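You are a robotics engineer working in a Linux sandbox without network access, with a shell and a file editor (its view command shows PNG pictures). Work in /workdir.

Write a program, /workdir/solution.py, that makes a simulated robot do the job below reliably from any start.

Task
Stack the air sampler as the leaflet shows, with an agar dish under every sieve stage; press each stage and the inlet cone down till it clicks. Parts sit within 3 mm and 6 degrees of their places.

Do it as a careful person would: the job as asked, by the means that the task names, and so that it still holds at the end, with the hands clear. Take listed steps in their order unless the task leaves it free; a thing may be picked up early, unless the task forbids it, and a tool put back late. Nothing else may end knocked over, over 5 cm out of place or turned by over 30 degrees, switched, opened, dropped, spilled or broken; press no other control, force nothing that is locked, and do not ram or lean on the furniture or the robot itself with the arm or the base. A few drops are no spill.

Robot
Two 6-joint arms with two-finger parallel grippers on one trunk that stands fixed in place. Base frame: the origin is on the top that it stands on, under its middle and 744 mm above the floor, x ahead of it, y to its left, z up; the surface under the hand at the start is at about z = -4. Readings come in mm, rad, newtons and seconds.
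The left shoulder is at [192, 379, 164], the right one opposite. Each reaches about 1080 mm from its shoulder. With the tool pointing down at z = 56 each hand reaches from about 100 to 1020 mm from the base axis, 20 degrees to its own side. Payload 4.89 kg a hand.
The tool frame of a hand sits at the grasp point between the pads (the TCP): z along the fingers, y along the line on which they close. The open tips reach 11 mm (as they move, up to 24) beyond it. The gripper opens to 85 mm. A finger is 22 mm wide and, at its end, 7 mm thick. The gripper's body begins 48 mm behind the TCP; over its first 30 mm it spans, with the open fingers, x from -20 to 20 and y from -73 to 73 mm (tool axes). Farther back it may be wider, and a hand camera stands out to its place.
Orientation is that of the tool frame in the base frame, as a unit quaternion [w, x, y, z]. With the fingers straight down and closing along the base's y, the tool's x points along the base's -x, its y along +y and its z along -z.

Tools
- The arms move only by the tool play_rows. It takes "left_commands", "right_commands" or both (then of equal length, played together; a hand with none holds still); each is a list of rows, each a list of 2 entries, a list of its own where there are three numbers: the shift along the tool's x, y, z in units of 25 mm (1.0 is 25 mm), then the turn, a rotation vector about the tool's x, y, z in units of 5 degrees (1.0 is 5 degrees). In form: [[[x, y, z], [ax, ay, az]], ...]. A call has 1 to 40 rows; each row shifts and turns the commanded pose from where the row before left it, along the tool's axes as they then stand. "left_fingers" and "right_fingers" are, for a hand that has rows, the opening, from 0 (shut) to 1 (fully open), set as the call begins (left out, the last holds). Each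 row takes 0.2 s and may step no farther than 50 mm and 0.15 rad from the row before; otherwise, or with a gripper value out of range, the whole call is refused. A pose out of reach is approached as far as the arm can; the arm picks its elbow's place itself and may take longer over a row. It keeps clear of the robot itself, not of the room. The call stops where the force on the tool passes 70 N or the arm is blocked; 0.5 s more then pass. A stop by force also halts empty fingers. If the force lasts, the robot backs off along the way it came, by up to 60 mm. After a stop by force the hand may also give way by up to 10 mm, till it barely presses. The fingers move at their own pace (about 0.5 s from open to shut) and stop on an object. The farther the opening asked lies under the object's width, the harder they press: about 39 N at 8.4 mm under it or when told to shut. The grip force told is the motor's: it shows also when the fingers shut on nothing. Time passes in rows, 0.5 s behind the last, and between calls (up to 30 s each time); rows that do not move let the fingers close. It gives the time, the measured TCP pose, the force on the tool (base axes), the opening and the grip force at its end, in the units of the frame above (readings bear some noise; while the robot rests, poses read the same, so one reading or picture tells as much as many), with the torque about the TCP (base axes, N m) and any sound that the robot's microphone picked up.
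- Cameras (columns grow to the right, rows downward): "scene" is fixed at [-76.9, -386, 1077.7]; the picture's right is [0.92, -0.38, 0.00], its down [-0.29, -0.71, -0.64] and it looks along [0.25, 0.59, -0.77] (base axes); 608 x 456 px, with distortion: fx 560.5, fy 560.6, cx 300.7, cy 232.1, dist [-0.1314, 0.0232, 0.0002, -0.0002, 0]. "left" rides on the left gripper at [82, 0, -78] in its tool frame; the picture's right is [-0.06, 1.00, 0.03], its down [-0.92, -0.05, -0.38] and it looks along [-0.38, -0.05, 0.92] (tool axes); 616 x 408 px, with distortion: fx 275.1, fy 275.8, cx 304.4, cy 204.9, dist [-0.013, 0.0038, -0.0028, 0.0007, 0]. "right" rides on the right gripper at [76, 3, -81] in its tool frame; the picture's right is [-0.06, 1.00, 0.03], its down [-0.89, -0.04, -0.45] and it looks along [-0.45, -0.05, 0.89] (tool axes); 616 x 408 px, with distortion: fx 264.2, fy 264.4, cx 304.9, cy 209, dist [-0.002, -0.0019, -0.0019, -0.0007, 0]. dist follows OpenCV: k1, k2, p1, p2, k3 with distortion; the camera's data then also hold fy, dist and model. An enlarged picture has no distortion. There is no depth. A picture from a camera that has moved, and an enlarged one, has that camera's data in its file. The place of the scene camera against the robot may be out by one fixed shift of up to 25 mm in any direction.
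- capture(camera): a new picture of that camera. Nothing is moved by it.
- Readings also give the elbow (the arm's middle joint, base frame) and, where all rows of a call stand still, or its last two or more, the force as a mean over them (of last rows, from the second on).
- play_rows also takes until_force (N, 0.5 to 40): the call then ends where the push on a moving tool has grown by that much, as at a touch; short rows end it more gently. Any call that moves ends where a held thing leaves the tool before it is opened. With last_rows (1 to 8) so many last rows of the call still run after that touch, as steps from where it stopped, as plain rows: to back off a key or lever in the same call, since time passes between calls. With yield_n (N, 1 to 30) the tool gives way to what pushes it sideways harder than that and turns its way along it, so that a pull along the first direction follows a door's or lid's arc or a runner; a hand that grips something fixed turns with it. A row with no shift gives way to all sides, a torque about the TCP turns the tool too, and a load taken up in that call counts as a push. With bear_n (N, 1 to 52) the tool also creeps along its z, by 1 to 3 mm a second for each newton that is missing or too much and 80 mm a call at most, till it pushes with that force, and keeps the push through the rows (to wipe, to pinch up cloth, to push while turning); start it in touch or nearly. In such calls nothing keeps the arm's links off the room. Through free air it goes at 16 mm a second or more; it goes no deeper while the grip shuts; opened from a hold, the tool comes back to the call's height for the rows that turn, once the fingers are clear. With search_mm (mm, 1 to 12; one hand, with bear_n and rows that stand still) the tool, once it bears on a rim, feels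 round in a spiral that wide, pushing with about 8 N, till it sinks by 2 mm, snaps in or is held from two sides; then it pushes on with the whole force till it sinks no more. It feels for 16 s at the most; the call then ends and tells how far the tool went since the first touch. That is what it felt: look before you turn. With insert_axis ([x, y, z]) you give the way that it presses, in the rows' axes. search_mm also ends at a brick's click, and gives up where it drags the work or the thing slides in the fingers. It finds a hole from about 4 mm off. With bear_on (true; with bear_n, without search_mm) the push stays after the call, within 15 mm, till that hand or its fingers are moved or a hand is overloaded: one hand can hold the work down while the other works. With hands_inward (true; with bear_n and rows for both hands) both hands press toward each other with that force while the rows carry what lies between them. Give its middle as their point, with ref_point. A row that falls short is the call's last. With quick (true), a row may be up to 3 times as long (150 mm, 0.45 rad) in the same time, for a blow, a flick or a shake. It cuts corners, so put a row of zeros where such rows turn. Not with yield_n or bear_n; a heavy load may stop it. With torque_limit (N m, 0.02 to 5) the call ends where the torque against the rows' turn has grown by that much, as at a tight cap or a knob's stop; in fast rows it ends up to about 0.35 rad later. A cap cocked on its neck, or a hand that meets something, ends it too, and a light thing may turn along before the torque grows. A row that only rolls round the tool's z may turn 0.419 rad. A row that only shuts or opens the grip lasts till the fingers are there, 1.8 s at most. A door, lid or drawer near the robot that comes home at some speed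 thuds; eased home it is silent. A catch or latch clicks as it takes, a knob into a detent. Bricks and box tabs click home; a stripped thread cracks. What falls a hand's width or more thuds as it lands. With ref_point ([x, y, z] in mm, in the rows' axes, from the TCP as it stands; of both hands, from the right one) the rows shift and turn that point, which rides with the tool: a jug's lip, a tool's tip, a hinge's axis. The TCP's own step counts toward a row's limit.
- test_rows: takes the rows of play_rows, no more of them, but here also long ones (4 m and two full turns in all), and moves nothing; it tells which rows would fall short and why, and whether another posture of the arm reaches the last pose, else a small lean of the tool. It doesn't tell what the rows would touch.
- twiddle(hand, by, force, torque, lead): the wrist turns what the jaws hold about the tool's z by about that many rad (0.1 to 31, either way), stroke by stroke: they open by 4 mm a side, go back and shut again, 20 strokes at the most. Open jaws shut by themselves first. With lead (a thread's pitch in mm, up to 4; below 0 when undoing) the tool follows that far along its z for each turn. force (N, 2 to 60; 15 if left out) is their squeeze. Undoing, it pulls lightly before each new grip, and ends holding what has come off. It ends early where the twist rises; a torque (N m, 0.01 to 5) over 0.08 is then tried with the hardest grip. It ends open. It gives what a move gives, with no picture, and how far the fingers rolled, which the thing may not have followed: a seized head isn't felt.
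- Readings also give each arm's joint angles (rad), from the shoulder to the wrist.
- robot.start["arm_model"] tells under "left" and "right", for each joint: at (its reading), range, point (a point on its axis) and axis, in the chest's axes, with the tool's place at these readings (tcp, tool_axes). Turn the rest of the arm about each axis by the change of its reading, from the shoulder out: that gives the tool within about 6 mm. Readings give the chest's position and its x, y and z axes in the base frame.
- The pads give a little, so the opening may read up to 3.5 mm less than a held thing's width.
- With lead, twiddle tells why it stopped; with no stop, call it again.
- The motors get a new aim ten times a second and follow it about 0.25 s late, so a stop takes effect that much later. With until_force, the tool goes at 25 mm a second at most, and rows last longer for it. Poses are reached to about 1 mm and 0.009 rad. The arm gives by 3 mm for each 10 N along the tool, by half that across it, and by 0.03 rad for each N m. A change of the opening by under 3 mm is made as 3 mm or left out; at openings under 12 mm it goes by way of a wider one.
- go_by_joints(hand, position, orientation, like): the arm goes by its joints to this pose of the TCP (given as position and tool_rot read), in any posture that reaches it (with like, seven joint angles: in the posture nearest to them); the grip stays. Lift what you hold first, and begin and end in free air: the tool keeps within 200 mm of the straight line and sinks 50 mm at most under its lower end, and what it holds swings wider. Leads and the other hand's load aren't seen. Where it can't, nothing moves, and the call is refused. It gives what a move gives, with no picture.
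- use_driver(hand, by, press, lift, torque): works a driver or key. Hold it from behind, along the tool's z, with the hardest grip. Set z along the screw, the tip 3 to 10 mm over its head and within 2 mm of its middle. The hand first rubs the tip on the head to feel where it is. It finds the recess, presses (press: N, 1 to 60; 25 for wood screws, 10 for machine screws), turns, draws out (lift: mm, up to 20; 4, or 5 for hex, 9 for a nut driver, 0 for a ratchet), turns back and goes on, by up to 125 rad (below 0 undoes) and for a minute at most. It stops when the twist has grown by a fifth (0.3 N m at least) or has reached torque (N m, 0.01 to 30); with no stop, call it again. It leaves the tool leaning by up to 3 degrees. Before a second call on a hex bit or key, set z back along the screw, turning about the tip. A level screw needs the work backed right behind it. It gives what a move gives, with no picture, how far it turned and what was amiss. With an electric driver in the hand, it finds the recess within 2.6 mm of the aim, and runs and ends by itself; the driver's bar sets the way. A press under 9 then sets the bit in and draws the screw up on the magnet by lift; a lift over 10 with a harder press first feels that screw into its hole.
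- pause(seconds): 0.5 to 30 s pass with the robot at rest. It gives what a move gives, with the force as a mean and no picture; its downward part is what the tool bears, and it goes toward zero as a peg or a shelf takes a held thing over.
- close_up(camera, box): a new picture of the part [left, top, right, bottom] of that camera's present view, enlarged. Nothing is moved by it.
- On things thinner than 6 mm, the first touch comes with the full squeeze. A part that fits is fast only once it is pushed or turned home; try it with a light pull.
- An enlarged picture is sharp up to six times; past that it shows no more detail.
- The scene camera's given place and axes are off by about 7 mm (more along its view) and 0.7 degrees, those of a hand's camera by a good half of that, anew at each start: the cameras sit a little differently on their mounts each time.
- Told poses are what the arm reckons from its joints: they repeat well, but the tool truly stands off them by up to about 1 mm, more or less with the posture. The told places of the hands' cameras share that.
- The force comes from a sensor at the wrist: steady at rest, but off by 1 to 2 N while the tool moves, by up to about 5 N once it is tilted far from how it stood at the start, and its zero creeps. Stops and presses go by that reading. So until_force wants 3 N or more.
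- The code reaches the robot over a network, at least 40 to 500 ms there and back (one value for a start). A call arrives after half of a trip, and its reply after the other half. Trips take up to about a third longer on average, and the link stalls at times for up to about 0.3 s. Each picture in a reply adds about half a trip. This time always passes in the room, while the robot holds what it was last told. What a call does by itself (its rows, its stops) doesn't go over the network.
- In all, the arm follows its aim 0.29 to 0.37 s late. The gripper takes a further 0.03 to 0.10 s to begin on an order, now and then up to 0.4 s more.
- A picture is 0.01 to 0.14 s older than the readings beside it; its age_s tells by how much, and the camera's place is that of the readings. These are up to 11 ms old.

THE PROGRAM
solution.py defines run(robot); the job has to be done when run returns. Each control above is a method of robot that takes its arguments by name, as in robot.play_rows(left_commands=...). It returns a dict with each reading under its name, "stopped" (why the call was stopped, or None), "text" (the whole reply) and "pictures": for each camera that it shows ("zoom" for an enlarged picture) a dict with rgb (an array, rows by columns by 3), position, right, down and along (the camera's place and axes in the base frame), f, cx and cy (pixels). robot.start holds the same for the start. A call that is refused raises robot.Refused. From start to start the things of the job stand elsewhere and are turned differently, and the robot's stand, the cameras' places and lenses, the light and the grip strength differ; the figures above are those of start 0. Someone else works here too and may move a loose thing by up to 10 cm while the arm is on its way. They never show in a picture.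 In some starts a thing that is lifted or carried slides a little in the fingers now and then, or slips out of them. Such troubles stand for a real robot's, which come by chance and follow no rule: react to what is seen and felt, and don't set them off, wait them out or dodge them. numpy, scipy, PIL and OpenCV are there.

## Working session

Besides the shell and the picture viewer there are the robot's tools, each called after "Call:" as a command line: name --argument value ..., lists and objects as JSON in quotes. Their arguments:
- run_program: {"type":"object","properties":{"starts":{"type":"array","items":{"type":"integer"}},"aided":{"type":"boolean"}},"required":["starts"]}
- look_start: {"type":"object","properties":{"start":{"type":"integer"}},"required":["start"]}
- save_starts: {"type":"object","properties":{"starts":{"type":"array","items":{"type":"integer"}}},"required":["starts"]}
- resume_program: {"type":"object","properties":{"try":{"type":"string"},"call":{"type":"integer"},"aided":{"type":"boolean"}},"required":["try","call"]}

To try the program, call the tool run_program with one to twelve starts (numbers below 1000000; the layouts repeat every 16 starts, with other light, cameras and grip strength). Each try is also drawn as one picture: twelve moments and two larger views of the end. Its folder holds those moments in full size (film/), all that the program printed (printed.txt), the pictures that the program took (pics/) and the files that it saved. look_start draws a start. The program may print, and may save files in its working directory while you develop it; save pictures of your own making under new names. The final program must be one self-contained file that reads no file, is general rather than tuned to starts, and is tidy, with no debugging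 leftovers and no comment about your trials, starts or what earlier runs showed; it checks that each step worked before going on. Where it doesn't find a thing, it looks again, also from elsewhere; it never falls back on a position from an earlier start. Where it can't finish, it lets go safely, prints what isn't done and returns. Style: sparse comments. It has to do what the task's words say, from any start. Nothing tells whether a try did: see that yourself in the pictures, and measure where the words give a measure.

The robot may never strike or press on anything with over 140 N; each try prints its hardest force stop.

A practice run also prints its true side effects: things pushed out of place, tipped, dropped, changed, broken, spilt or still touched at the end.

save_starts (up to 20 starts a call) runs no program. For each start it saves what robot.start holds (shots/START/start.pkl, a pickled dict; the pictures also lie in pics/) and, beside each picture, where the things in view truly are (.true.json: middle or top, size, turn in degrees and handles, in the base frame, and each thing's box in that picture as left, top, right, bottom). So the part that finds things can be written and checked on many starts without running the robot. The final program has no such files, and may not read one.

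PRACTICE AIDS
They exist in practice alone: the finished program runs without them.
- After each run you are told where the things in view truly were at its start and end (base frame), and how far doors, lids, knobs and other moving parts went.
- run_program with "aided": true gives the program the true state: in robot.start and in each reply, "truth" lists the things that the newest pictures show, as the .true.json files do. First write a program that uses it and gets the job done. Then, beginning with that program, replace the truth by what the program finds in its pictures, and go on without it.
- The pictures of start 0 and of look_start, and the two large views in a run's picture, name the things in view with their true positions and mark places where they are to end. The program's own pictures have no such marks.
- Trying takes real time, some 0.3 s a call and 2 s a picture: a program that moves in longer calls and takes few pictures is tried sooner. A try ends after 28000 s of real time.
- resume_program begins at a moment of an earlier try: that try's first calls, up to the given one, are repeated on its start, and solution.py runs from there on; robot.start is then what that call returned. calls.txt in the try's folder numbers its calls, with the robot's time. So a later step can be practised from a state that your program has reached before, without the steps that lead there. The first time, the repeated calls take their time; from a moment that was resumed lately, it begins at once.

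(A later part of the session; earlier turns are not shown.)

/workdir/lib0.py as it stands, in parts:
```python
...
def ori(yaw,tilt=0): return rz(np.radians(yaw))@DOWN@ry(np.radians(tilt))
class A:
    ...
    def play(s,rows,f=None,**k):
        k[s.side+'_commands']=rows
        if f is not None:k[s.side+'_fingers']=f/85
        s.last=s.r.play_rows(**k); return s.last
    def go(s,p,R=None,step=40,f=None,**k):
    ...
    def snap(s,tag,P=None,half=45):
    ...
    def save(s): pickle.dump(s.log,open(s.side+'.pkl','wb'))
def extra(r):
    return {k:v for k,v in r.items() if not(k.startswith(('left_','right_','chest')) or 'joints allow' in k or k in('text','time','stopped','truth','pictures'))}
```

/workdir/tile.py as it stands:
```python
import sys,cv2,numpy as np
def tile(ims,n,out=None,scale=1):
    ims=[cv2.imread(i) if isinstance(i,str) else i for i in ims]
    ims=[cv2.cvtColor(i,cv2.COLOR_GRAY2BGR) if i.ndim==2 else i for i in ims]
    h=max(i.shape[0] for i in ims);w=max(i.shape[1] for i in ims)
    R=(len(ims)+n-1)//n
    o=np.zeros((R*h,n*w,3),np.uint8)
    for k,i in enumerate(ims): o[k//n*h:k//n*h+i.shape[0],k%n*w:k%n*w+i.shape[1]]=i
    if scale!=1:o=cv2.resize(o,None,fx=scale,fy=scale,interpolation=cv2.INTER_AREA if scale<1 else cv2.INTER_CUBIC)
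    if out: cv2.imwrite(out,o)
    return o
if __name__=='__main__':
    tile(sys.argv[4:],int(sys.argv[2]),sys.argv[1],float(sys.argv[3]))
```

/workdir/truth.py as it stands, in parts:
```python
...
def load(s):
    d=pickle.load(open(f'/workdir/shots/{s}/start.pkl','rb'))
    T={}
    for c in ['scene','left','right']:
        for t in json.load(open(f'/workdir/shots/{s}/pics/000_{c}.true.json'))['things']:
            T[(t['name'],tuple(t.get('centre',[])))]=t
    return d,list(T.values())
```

View /workdir/v/a.png

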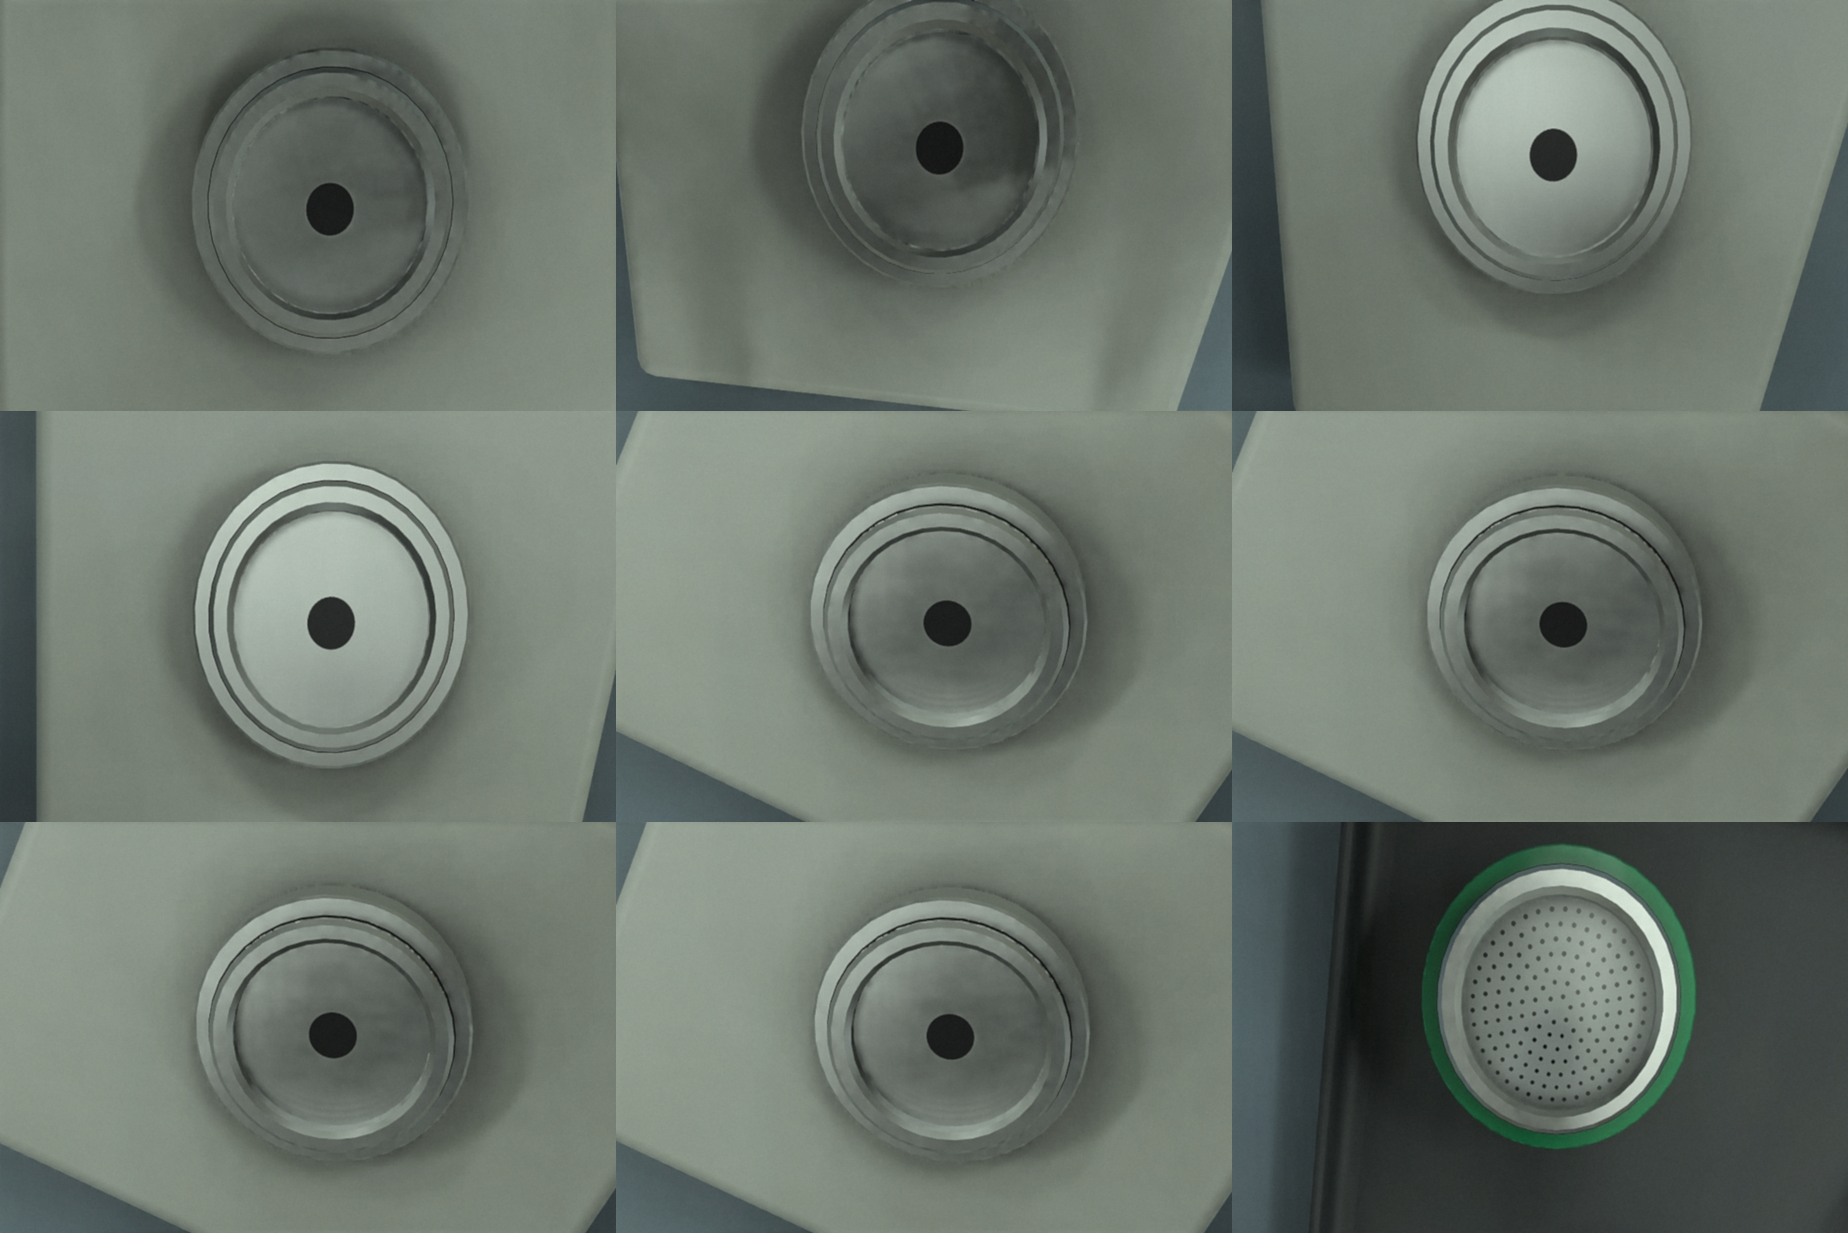

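View /workdir/v/b.png

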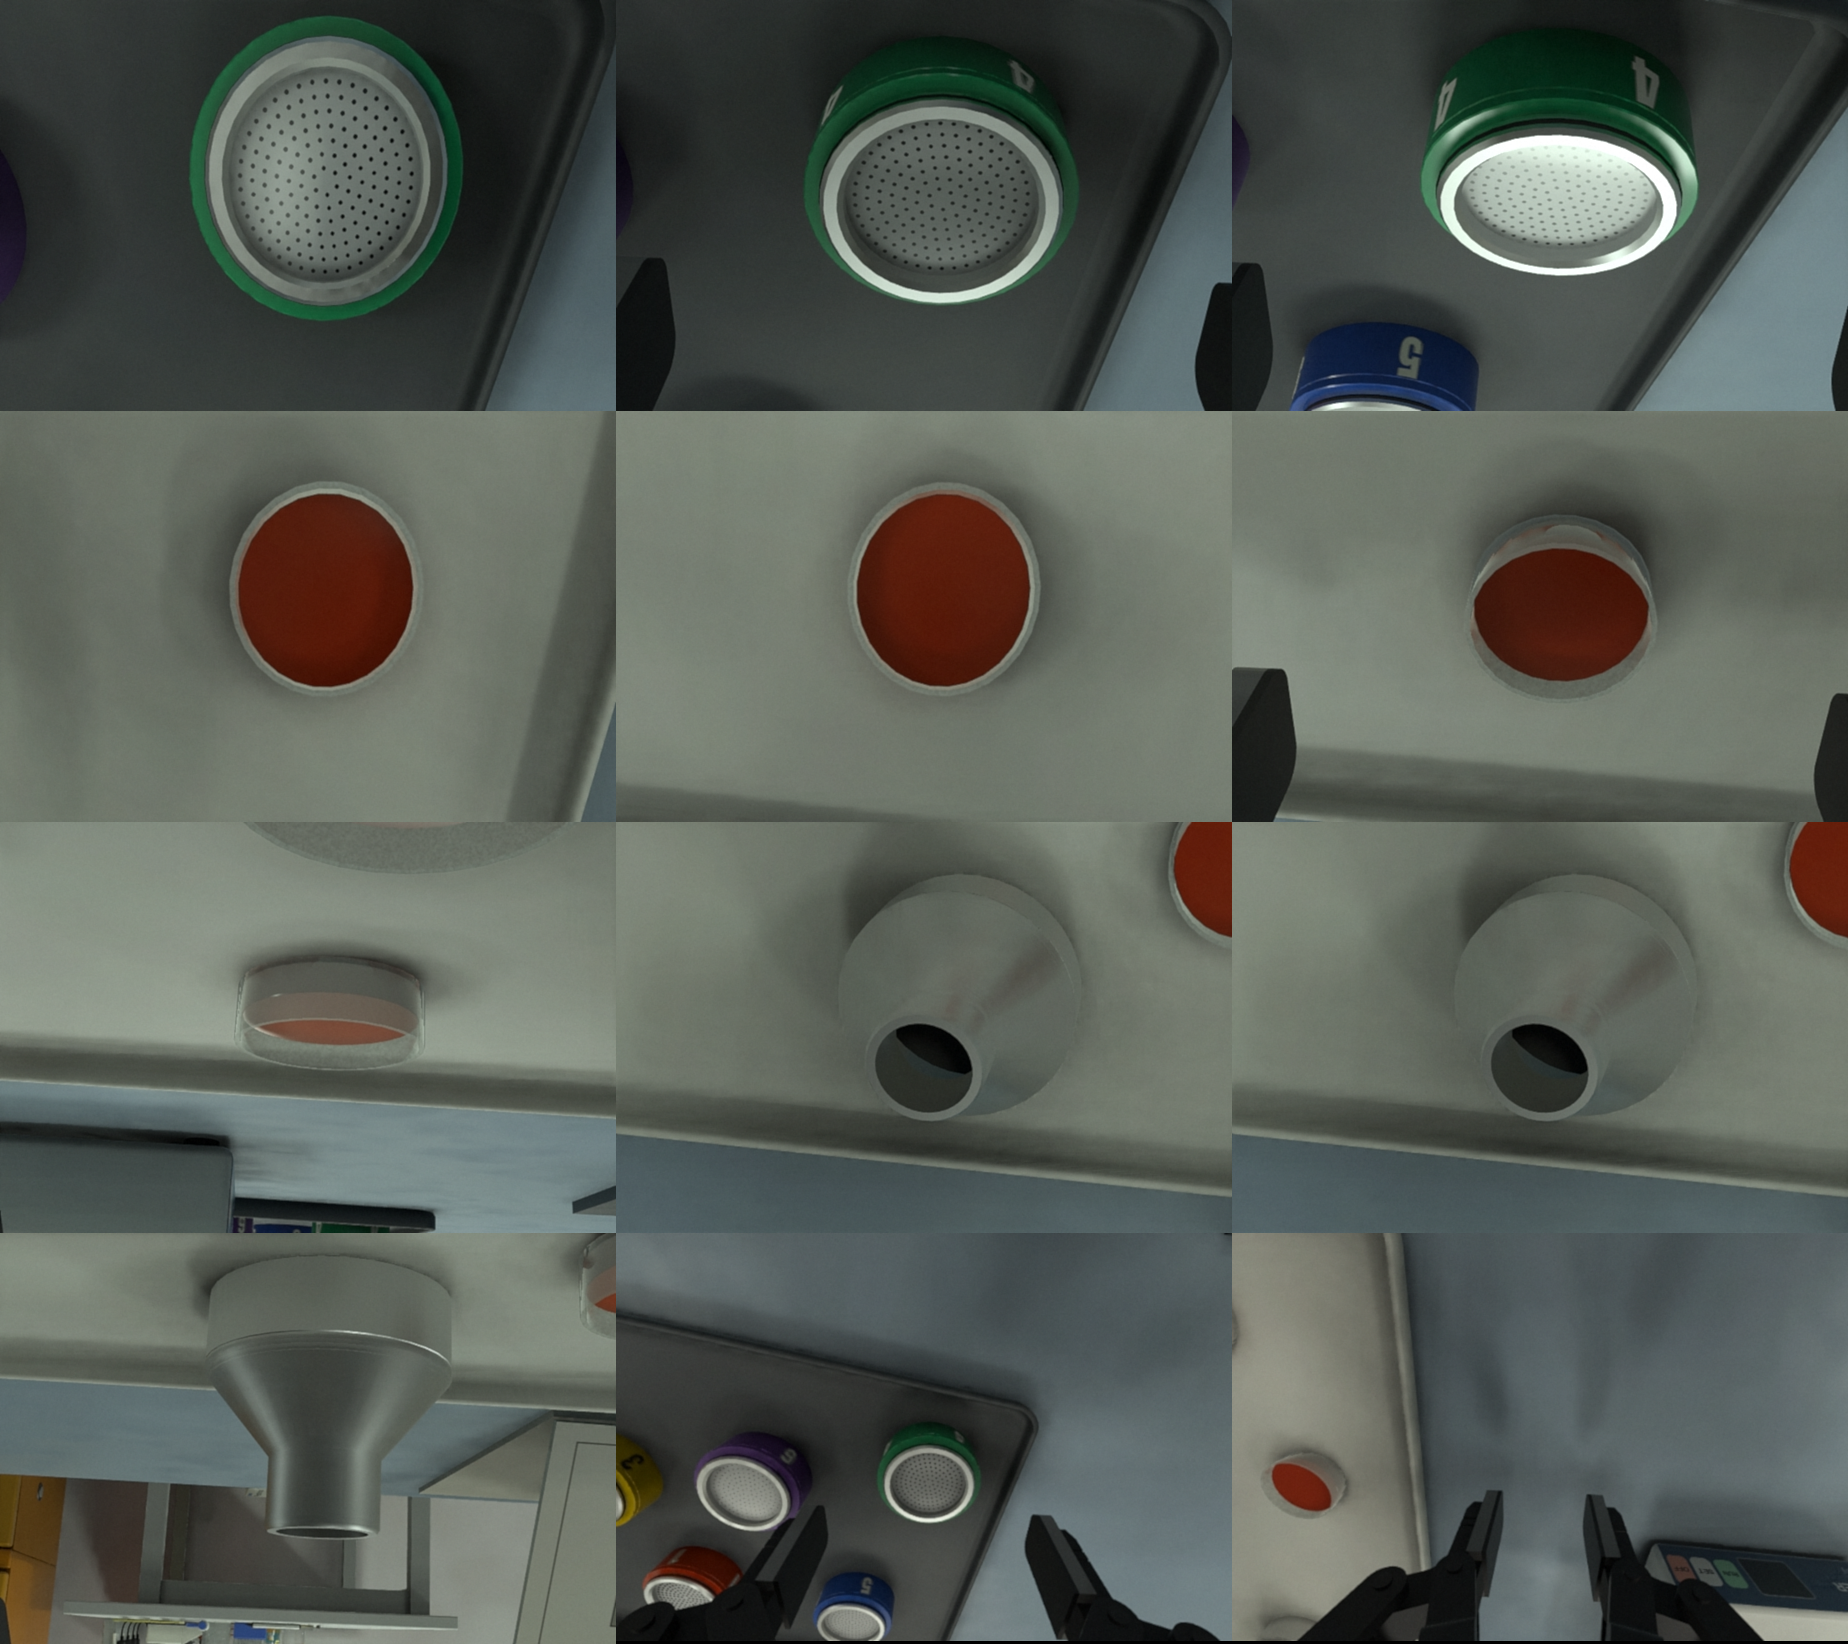

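```bash
cd /workdir; grep "out of" runs/005_start7/printed.txt | cut -c1-60,100-600; python3 -c "
import pickle
L=pickle.load(open('runs/005_start7/left.pkl','rb'))
for t,p,r in L: print(t,r['left_position'],r['left_joint angles'],r['left_elbow'],p['f'],p['position'])
"
```

```text
go [411. 500. 190.] err [  -0.2 -106.1    0.6] [-2.9000e-01 0. ] w 85.3 0.0 None t 16.5 1.9 {'left hand out of reach, approached as far as the arm can': 'row 9 (row 9: joint 6 at its end (1 is at the shoulder); short by 3.0 mm and 0.052 rad)'}
go [411. 500.  90.] err [   0.  -107.4   99.9] [-2.9000e-01 0.1] w 85.3 0.1 None t 17.6 0.7 {'left hand out of reach, approached as far as the arm can': 'row 1 (row 1: joint 6 at its end (1 is at the shoulder); short by 10.0 mm and 0.122 rad)'}
go [411. 415. 110.] err [  0.9 -23.2  79.8] [ -33.61   22.64 None t 18.6 0.7 {'left hand out of reach, approached as far as the arm can': 'row 1 (row 1: joint 6 at its end (1 is at the shoulder); short by 5.0 mm and 0.122 rad)'}
go [411. 365.  80.] err [  0.9  24.9 108.7] [ -52.26   34.53 None t 19.7 0.7 {'left hand out of reach, approached as far as the arm can': 'row 1 (row 1: joint 6 at its end (1 is at the shoulder); short by 6.0 mm and 0.122 rad)'}
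go [283. 585.  70.] err [ 0.3 27.3 -5.7] [ 1.000e-02  2.504e.3 0.0 None t 34.5 1.1 {'left hand out of reach, approached as far as the arm can': "row 4 (row 4: the arm would meet the robot's body; short by 8.0 mm and 0.122 rad)"}
go [461.  97. 160.] err [-6.7 50.7  4. ] [-0.34 -0.23 -0.34]8.5 1.9 {'left hand out of reach, approached as far as the arm can': 'row 8 (row 8: the arm would meet the other arm; short by 16.0 mm and 0.0 rad)'}
go [546.  97. 100.] err [-89.4  50.7  63. ] [-0.23 -0.23 -0.t 59.5 0.6 {'left hand out of reach, approached as far as the arm can': 'row 1 (row 1: the arm would meet the other arm; short by 28.0 mm and 0.0 rad)'}
go [461.  97. 100.] err [-4.4 50.8 63. ] [-0.23 -0.23 -0.34]0.5 0.6 {'left hand out of reach, approached as far as the arm can': 'row 1 (row 1: the arm would meet the other arm; short by 27.0 mm and 0.0 rad)'}
base [496.0, 414.6, 191.0] [-0.3, -0.106, 0.0, 2.079, 1.97, 1.573, -0.3] [19.1, 399.9, 587.1] 1023.3 [411.9 414.9 272.7]
base [496.6, 414.7, 89.4] [-0.302, 0.044, 0.0, 2.244, 2.295, 1.569, -0.302] [80.0, 419.1, 589.0] 553.8 [411.  415.2 170.4]
base [410.9, 329.9, 90.0] [-0.129, -0.148, 0.0, 2.416, 2.262, 1.569, -1.703] [-1.0, 405.0, 583.7] 561.1 [412.3 414.9 171.7]
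base [411.2, 329.7, 190.8] [-0.129, -0.318, 0.0, 2.243, 1.93, 1.567, -1.702] [-71.0, 395.9, 567.8] 1023.3 [411.1 414.4 272.2]
base [410.8, 393.9, 190.6] [-0.319, -0.346, 0.0, 2.258, 1.911, 1.567, -3.063] [-75.0, 368.0, 564.0] 1195.0 [489.2 426.6 272.2]
base [411.0, 392.6, 189.9] [-0.314, -0.344, 0.0, 2.258, 1.913, 1.567, -3.058] [-74.0, 369.1, 564.0] 1182.8 [489.1 425.4 270.9]
base [411.9, 391.8, 189.8] [-0.302, -0.339, 0.0, 2.257, 1.918, 1.58, -3.063] [-72.9, 370.9, 565.0] 1195.0 [490.7 422.1 271.4]
base [411.9, 389.9, 188.7] [-0.288, -0.326, 0.0, 2.25, 1.913, 1.593, -3.058] [-69.1, 375.1, 566.9] 1182.8 [492.3 419.  269.7]
stage [368.1, 634.9, 79.7] [-0.972, -0.086, 0.0, 2.4, 2.311, 1.574, -0.974] [44.9, 385.8, 587.0] 656.7 [283.5 635.4 161.5]
stage [282.3, 720.4, 79.7] [-1.307, -0.096, 0.0, 2.412, 2.318, 1.56, 0.264] [56.1, 378.9, 587.2] 651.8 [281.2 635.7 161.6]
stage [283.7, 634.7, 60.1] [-1.204, -0.236, 0.0, 2.587, 2.354, 1.58, 0.365] [31.0, 324.9, 576.9] 751.0 [283.8 549.5 141.3]
stage [283.7, 634.7, 60.1] [-1.204, -0.236, 0.0, 2.587, 2.354, 1.58, 0.365] [31.0, 324.9, 576.9] 282.6 [283.8 549.6 141.3]
stage [283.3, 612.3, 64.3] [-1.026, -0.311, 0.0, 2.78, 2.772, 1.747, 0.52] [-2.0, 305.0, 569.0] 807.4 [283.2 504.8 112.3]
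dish [394.8, 149.2, 65.6] [0.361, 0.082, 0.0, 2.283, 2.363, 1.566, 0.358] [90.0, 401.1, 588.0] 656.7 [310.7 150.  147.3]
dish [310.2, 234.7, 65.4] [0.194, -0.25, 0.0, 2.574, 2.327, 1.571, 1.768] [-44.1, 432.9, 576.0] 651.8 [310.2 149.7 147.2]
dish [309.6, 150.2, 46.0] [0.454, -0.021, 0.0, 2.466, 2.443, 1.574, 2.026] [49.2, 417.0, 589.1] 748.4 [309.3  65.2 127.7]
dish [309.6, 150.2, 46.0] [0.454, -0.021, 0.0, 2.466, 2.443, 1.574, 2.026] [49.2, 417.0, 589.1] 282.6 [309.3  65.2 127.9]
dish [310.1, 99.8, 56.5] [0.855, 0.4, 0.0, 1.92, 1.684, 2.056, 2.587] [163.0, 290.0, 555.0] 893.0 [309.  -18.   55.1]
cone [456.6, 147.7, 163.0] [0.321, 0.037, 0.0, 2.023, 2.061, 1.576, 0.326] [72.9, 408.0, 589.0] 1053.1 [371.7 147.4 244.5]
cone [456.6, 147.8, 163.0] [0.321, 0.037, 0.0, 2.023, 2.061, 1.576, 0.326] [71.9, 408.1, 588.8] 1053.1 [371.7 147.4 244.5]
cone [389.4, 97.3, 81.1] [0.759, 0.403, 0.0, 2.522, 3.636, 2.122, 0.541] [176.0, 299.9, 554.9] 876.0 [272.4  98.3  68.7]
fing [300.2, 279.9, 50.5] [0.026, -0.326, 0.0, 2.672, 2.344, 1.571, 0.023] [-76.1, 417.1, 566.9] 282.6 [215.7 280.3 132.2]
fing [299.9, 279.8, 49.7] [0.026, -0.326, 0.0, 2.674, 2.349, 1.571, 0.023] [-77.1, 417.1, 567.1] 282.6 [215.1 280.2 131.5]
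```

View /workdir/runs/005_start7/film.png

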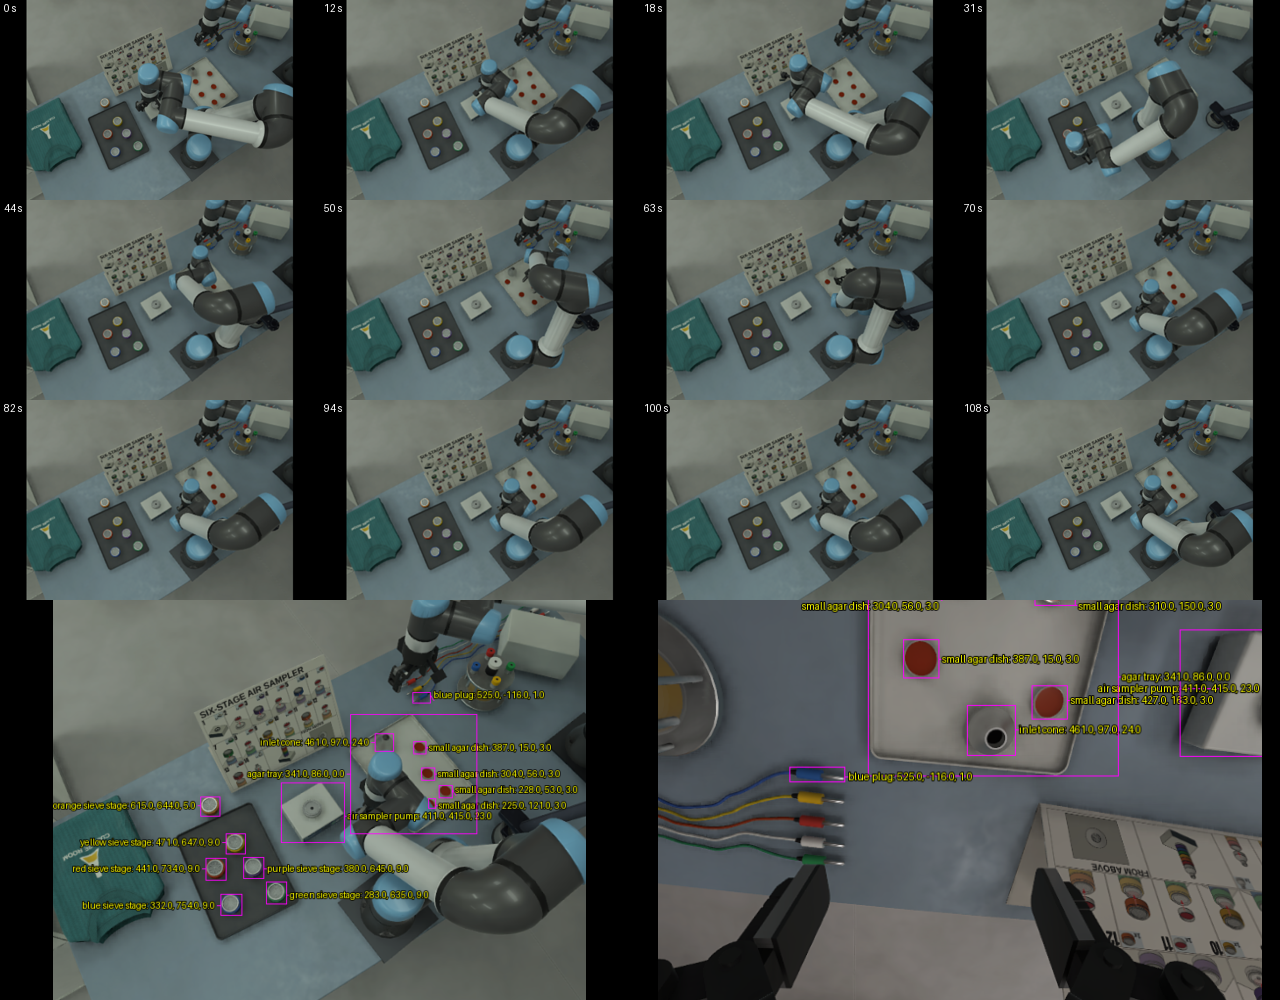

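```bash
cd /workdir; cat > geo.py <<'E'
import pickle,numpy as np,cv2
from scipy.spatial.transform import Rotation as Rot
from scipy.optimize import least_squares
from scipy import ndimage as ni
from tile import tile
np.set_printoptions(precision=2,suppress=True,linewidth=150)
L=pickle.load(open('runs/005_start7/left.pkl','rb'))
def cam(p,x):
    R=np.array([p['right'],p['down'],p['along']]).T
    return p['position']+R@x[:3],R@Rot.from_rotvec(x[3:6]/100).as_matrix()
def proj(p,x,P):
    c,R=cam(p,x);v=(P-c)@R
    return v[...,:2]/v[...,2:]*p['f']+[p['cx'],p['cy']]
def back(p,x,u,z):
    c,R=cam(p,x);d=np.c_[(u-[p['cx'],p['cy']])/p['f'],np.ones(len(u))]@R.T
    return c+d*((z-c[2])/d[:,2:])
E=[]
for t,p,r in L:
    if t=='base':
        g=cv2.GaussianBlur(p['rgb'].mean(2),(0,0),1)
        m=(g<45).astype(np.uint8);m=cv2.morphologyEx(m,cv2.MORPH_OPEN,np.ones((9,9)))
        c=np.array(ni.center_of_mass(m))[::-1]
        a=np.linspace(0,2*np.pi,60,endpoint=False);rr=np.arange(10,40,.1);d=np.c_[np.cos(a),np.sin(a)]
        pts=c+d[:,None]*rr[None,:,None]
        v=ni.map_coordinates(g,[pts[...,1],pts[...,0]],order=3)
        k=np.gradient(v,axis=1).argmax(1)
        E.append((p,pts[np.arange(60),k]))
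def res(x):
    return np.r_[np.concatenate([np.linalg.norm(back(p,x,u,x[8])[:,:2]-x[6:8],axis=1)-x[9] for p,u in E])/.5,x[:3]/3,x[3:6]/.6]
s=least_squares(res,[0,0,0,0,0,0,411,415,48,4.7]);X=s.x
if __name__=='__main__':
  print(X,np.std(s.fun[:-6])*.5)
  for p,u in E:
    q=back(p,X,u,X[8]);print(q.mean(0),np.linalg.norm(q-q.mean(0),axis=1).mean())
  def rect(p,c,z,h=32,k=10):
    g=np.arange(-h,h,1/k);P=np.stack(np.broadcast_arrays(c[0]+g[None],c[1]-g[:,None],z+0*g[None]),-1)
    u=proj(p,X,P).astype(np.float32)
    im=cv2.remap(p['rgb'][:,:,::-1],u[...,0],u[...,1],cv2.INTER_CUBIC)
    im=np.clip(im*1.4,0,255).astype(np.uint8)
    for r in range(-30,31):
        l=8 if r%5==0 else 3
        cv2.line(im,(h*k+r*k,h*k-l),(h*k+r*k,h*k+l),(0,255,255));cv2.line(im,(h*k-l,h*k+r*k),(h*k+l,h*k+r*k),(0,255,255))
    return im
  tile([rect(L[3][1],X[6:8],51),rect(L[0][1],X[6:8],51),rect(L[9][1],[283,635],20),rect(L[14][1],[310,150],5),rect(L[18][1],[461,97],49),rect(L[10][1],[283,635],20)],3,'v/a.png')
E
python3 geo.py
```

```text
[ -2.51   1.15   0.72   1.17  -0.59  -0.65 410.44 414.96  47.63   4.7 ] 0.07012243425371771
[410.43 414.92  47.63] 4.696558220236054
[410.37 414.99  47.63] 4.700373565003379
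[410.4  414.99  47.63] 4.700250325056559
[410.5  414.95  47.63] 4.6927439974529985
[410.56 415.    47.63] 4.694263692098157
[410.47 415.1   47.63] 4.691920729480131
[410.5  414.88  47.63] 4.693236205788035
[410.32 414.89  47.63] 4.694581082876613
```

View /workdir/v/a.png

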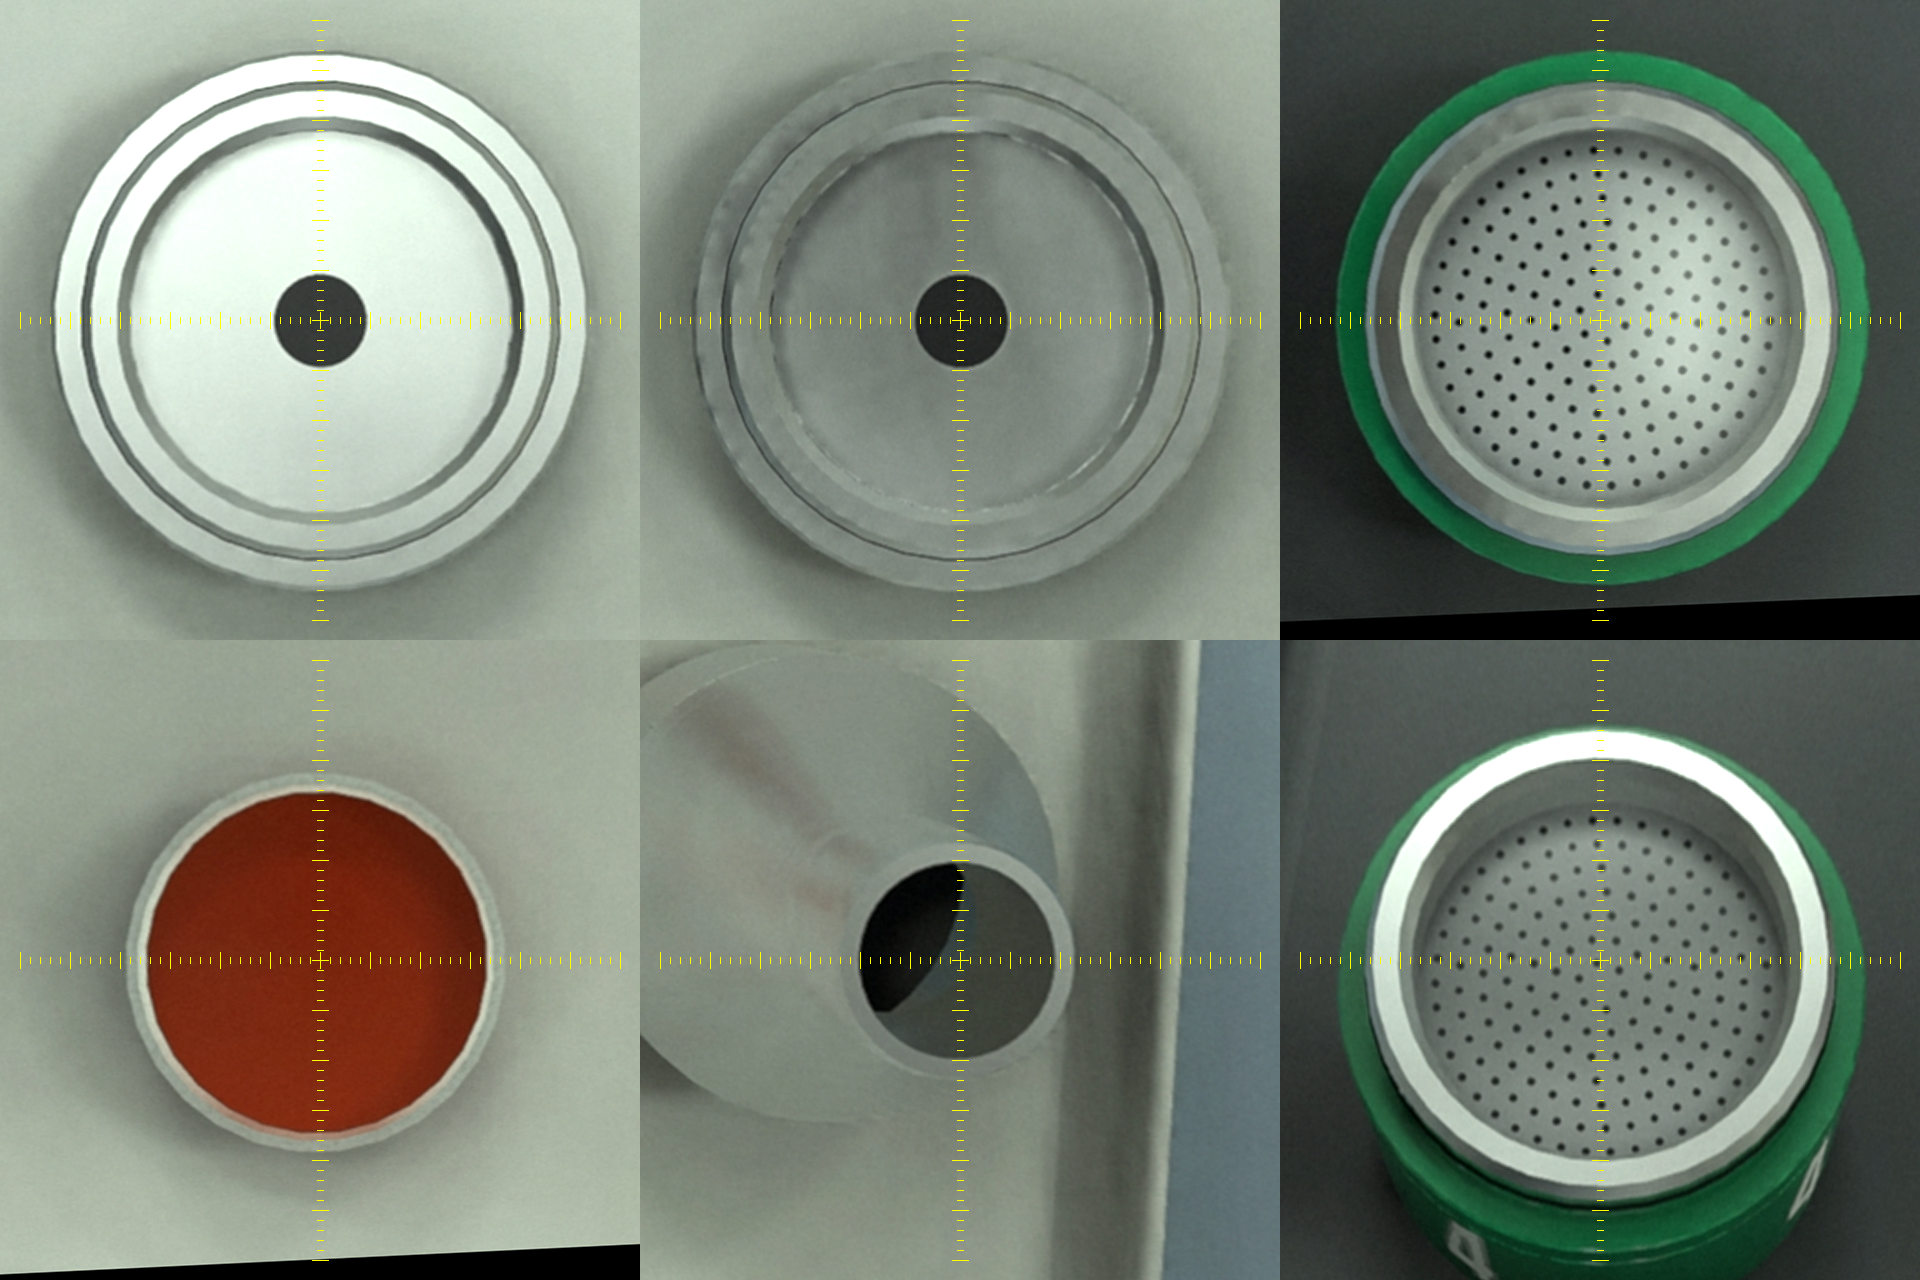

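```bash
cd /workdir; cat lib0.py - > solution.py <<'E'
def fine(a,p,R,**k):
    a.go(p,R,**k)
    for i in range(3):
        if np.linalg.norm(a['position']-p)<.35: break
        a.go(p)
def run(robot):
    b=A(robot,'right'); b.go([500,-400,380],ori(-40))
    a=A(robot,'left'); a.last=b.last
    B=np.array([410.4,415,0]); Z=np.array([0,0,1.])
    top=52.6
    R=ori(0)
    a.go([411,415,200],R)
    dishes=[[309.7,149.8],[304,56],[225,121]]
    stages=[[380,645],[332,754],[283,635]]
    for d,s in zip(dishes,stages):
        P=np.array(d+[0.])
        a.go(P+Z*(top+80),R,f=52)
        a.go(P+[85,0,66]);a.snap('dish',P+Z*5,40)
        fine(a,P+Z*45,R); fine(a,P+Z*26,R)
        r=a.play([[[0,0,0],[0,0,0]]],f=33);print('GRIP',a['gripper_width'],a['grasp_force'],a['wrist_force'],a['position'],extra(r))
        a.snap('dishheld',P+Z*5,35)
        a.go(P+Z*(top+60),R)
        a.go(B+[85,0,top+60],R)
        a.snap('dishheld',a['position']-Z*20,35)
        a.snap('top',B+Z*top,40)
        a.snap('full')
        fine(a,B+Z*(top+22.8+6+3),R)
        a.snap('over',B+Z*top,40)
        a.go(B+Z*(top+20),step=1.5,until_force=4)
        r=robot.pause(seconds=.5);a.last=r;print('REST',a['position'],a['wrist_force'],a['ft_torque'])
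        zt=a['position'][2]-22.8
        r=a.play([[[0,0,0],[0,0,0]]],f=46);print('OPEN',a['gripper_width'],a['wrist_force'],a['position'],extra(r))
        a.go(B+Z*(top+60),R)
        a.go(B+[85,0,top+60],R);a.snap('topdish',B+Z*top,40)
        P=np.array(s+[0.])
        a.go(P+Z*(top+80),R,f=70)
        a.go(P+[85,0,80]);a.snap('stage',P+Z*20,40)
        fine(a,P+Z*48,R); fine(a,P+Z*21,R)
        r=a.play([[[0,0,0],[0,0,0]]],f=44);print('GRIP',a['gripper_width'],a['grasp_force'],a['wrist_force'],a['position'],extra(r))
        a.snap('stageheld',P+Z*15,40)
        a.go(P+Z*(top+60),R)
        a.go(B+[85,0,top+60],R)
        a.snap('stageheld',a['position']-Z*6,40)
        a.snap('full')
        fine(a,B+Z*(top+24+10),R)
        a.snap('over',B+Z*top,40)
        a.go(B+Z*(top+24-10),step=1.5,until_force=5)
        for i in range(16):
            r=a.play([[[0,0,1/25],[0,0,0]],[[0,0,0],[0,0,0]],[[0,0,0],[0,0,0]]]);print('PUSH',a['position'],a['wrist_force'],a['ft_torque'],a['gripper_width'],extra(r))
            if a['wrist_force'][2]>48:break
        a.snap('pressed',B+Z*(top+10),40)
        r=a.play([[[0,0,0],[0,0,0]]]*4,bear_n=2);print('EASE',a['position'],a['wrist_force'],extra(r))
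        r=a.play([[[0,0,0],[0,0,0]]],f=66);print('OPEN',a['gripper_width'],a['wrist_force'],a['position'],extra(r))
        top+=18.5
        a.go(B+Z*(top+60),R)
        a.go(B+[85,0,top+60],R);a.snap('top',B+Z*top,40)
        print([(t['name'],t['centre'],t['tilt'],t['foot_top_z']) for t in robot.capture(camera='left')['truth'] if abs(t['centre'][1]-415)<30])
    a.save()
E
```

```text
(no output)
```

Call:
run_program --starts '[7]' --aided true

```text
start 7: the program ran to its end; ended at 238 s after 221 calls; force stops 0; side effects: none; picture: runs/006_start7/film.png
truly, at the start (base frame, mm): small agar dish middle [225.0, 121.0, 3.0], turned 158.0 degrees; small agar dish middle [228.0, 53.0, 3.0], turned -146.0 degrees; small agar dish middle [310.0, 150.0, 3.0], turned -18.0 degrees; small agar dish middle [304.0, 56.0, 3.0], turned -83.0 degrees; small agar dish middle [397.0, 122.0, 3.0], turned -174.0 degrees; small agar dish middle [387.0, 15.0, 3.0], turned -97.0 degrees; purple sieve stage middle [380.0, 645.0, 9.0], turned 86.0 degrees; blue sieve stage middle [332.0, 754.0, 9.0], turned -154.0 degrees; green sieve stage middle [283.0, 635.0, 9.0], turned 102.0 degrees; yellow sieve stage middle [471.0, 647.0, 9.0], turned 72.0 degrees; orange sieve stage middle [615.0, 644.0, 5.0], turned 54.0 degrees; red sieve stage middle [441.0, 734.0, 9.0], turned 53.0 degrees; inlet cone middle [461.0, 97.0, 24.0], turned -35.0 degrees; air sampler pump middle [411.0, 415.0, 23.0], turned -94.0 degrees; agar tray middle [341.0, 86.0, 0.0], turned -94.0 degrees; blue plug middle [525.0, -116.0, 1.0], turned 174.0 degrees
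truly, at the end (base frame, mm): small agar dish middle [228.0, 53.0, 3.0], turned -146.0 degrees; small agar dish middle [397.0, 122.0, 3.0], turned -174.0 degrees; small agar dish middle [387.0, 15.0, 3.0], turned -97.0 degrees; purple sieve stage middle [411.0, 415.0, 60.0], turned 84.0 degrees; green sieve stage middle [411.0, 415.0, 100.0], turned 101.0 degrees; yellow sieve stage middle [471.0, 647.0, 9.0], turned 72.0 degrees; orange sieve stage middle [615.0, 644.0, 5.0], turned 54.0 degrees; red sieve stage middle [442.0, 734.0, 9.0], turned 53.0 degrees; inlet cone middle [461.0, 97.0, 24.0], turned -35.0 degrees; air sampler pump middle [411.0, 415.0, 23.0], turned -94.0 degrees; sampler leaflet middle [676.0, 358.0, 119.0], turned -98.0 degrees; sieve tray middle [411.0, 688.0, 0.0], turned -100.0 degrees; bench fermenter middle [424.0, -295.0, 74.0], turned 99.0 degrees; fermenter controller middle [425.0, -542.0, 59.0], turned 38.0 degrees; agar tray middle [341.0, 86.0, 0.0], turned -94.0 degrees
1.2 {}
go [410.4 415.  123.6] err [ 0.1 -0.4  0.4] [0. 0. 0.] F [ 0.2 -0.8 -0.9] w 54.0 31.6 None t 208.5 0.9 {}
go [410.4 415.  123.6] err [0.8 0.2 0.1] [0. 0. 0.] F [ 0.6 -0.9 -0.8] w 54.0 31.8 None t 209.4 0.9 {}
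go [410.4 415.  103.6] err [ 0.1  0.2 15.5] [0. 0. 0.] F [-0.7 -0.6  0.3] w 54.0 31.2 stopped in row 6 (left hand): the force on the tool changed by as much as was asked; the commanded pose now lies on the row's line, as far along as the tool got t 211.4 2.5 {'stopped in row 6 (left hand)': "the force on the tool changed by as much as was asked; the commanded pose now lies on the row's line, as far along as the tool got"}
PUSH [410.5 415.2 119. ] [-1.3 -0.7  2.2] [ 0.07 -0.07 -0.01] 54.0 {}
PUSH [410.5 415.2 118.8] [-1.9 -0.9  4.8] [ 0.08 -0.09  0.01] 54.0 {}
PUSH [410.4 415.2 118.3] [-2.2 -0.8  6.6] [ 0.03 -0.09  0.01] 54.0 {}
PUSH [410.3 415.2 118. ] [-2.9 -0.7  7.3] [ 0.02 -0.15  0.  ] 54.0 {}
PUSH [410.3 415.3 117.1] [-3.3 -1.1  9. ] [ 0.02 -0.1   0.01] 54.0 {}
PUSH [410.2 415.3 116.8] [-3.6 -1.1 10.5] [ 0.01 -0.1   0.01] 54.0 {}
PUSH [410.1 415.3 116.7] [-4.2 -0.9 13.9] [-0.05 -0.08  0.  ] 54.0 {}
PUSH [410.1 415.3 116.7] [-4.9 -1.4 16.7] [-0.03 -0.04  0.03] 54.0 {}
PUSH [410.1 415.3 116.7] [-5.6 -2.  19.3] [ 0.01 -0.01  0.02] 54.0 {}
PUSH [410.2 415.4 116.6] [-5.7 -2.3 21.7] [0.03 0.1  0.02] 54.0 {}
PUSH [409.9 415.2 116.1] [-5.9 -2.2 22.1] [0.01 0.05 0.03] 54.0 {}
PUSH [410.  415.2 115.6] [-5.8 -2.8 23.4] [0.08 0.07 0.03] 54.0 {}
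PUSH [410.8 415.1 113. ] [-3.5 -1.8 19.3] [-0.01  0.05  0.02] 54.0 {}
PUSH [410.8 415.1 113. ] [-3.4 -1.9 19.7] [0.   0.07 0.01] 54.0 {}
PUSH [410.8 415.1 112.9] [-6.1 -2.5 24.5] [0.03 0.14 0.03] 54.0 {}
PUSH [410.9 415.1 112.8] [-7.  -2.4 26.4] [-0.02  0.11  0.03] 54.0 {}
EASE [410.7 415.  113.1] [-0.5 -1.   2.9] {}
OPEN 66.4 [ 0.1 -0.4 -0.4] [410.7 415.2 111.9] {}
go [410.4 415.  168.1] err [-0.6 -0.7  0.3] [ 0.   -0.23 -0.11] F [-0.6 -0.2 -0.6] w 66.4 0.1 None t 236.6 0.7 {}
go [495.4 415.  168.1] err [ 0.4 -0.2 -0.3] [-0.34  0.46  0.  ] F [-0.2 -0.5 -0.8] w 66.4 0.0 None t 237.9 0.9 {}
[('small agar dish', [410.0, 415.0, 93.0], 0, [87.0, 99.0]), ('small agar dish', [410.0, 415.0, 55.0], 0, [49.0, 61.0]), ('small agar dish', [410.0, 415.0, 74.0], 0, [68.0, 80.0]), ('purple sieve stage', [411.0, 415.0, 60.0], 0, [49.0, 72.0]), ('blue sieve stage', [411.0, 415.0, 80.0], 0, [68.0, 91.0]), ('green sieve stage', [411.0, 415.0, 100.0], 0, [88.0, 111.0]), ('air sampler pump', [411.0, 415.0, 23.0], 0, [-6.0, 53.0])]
```

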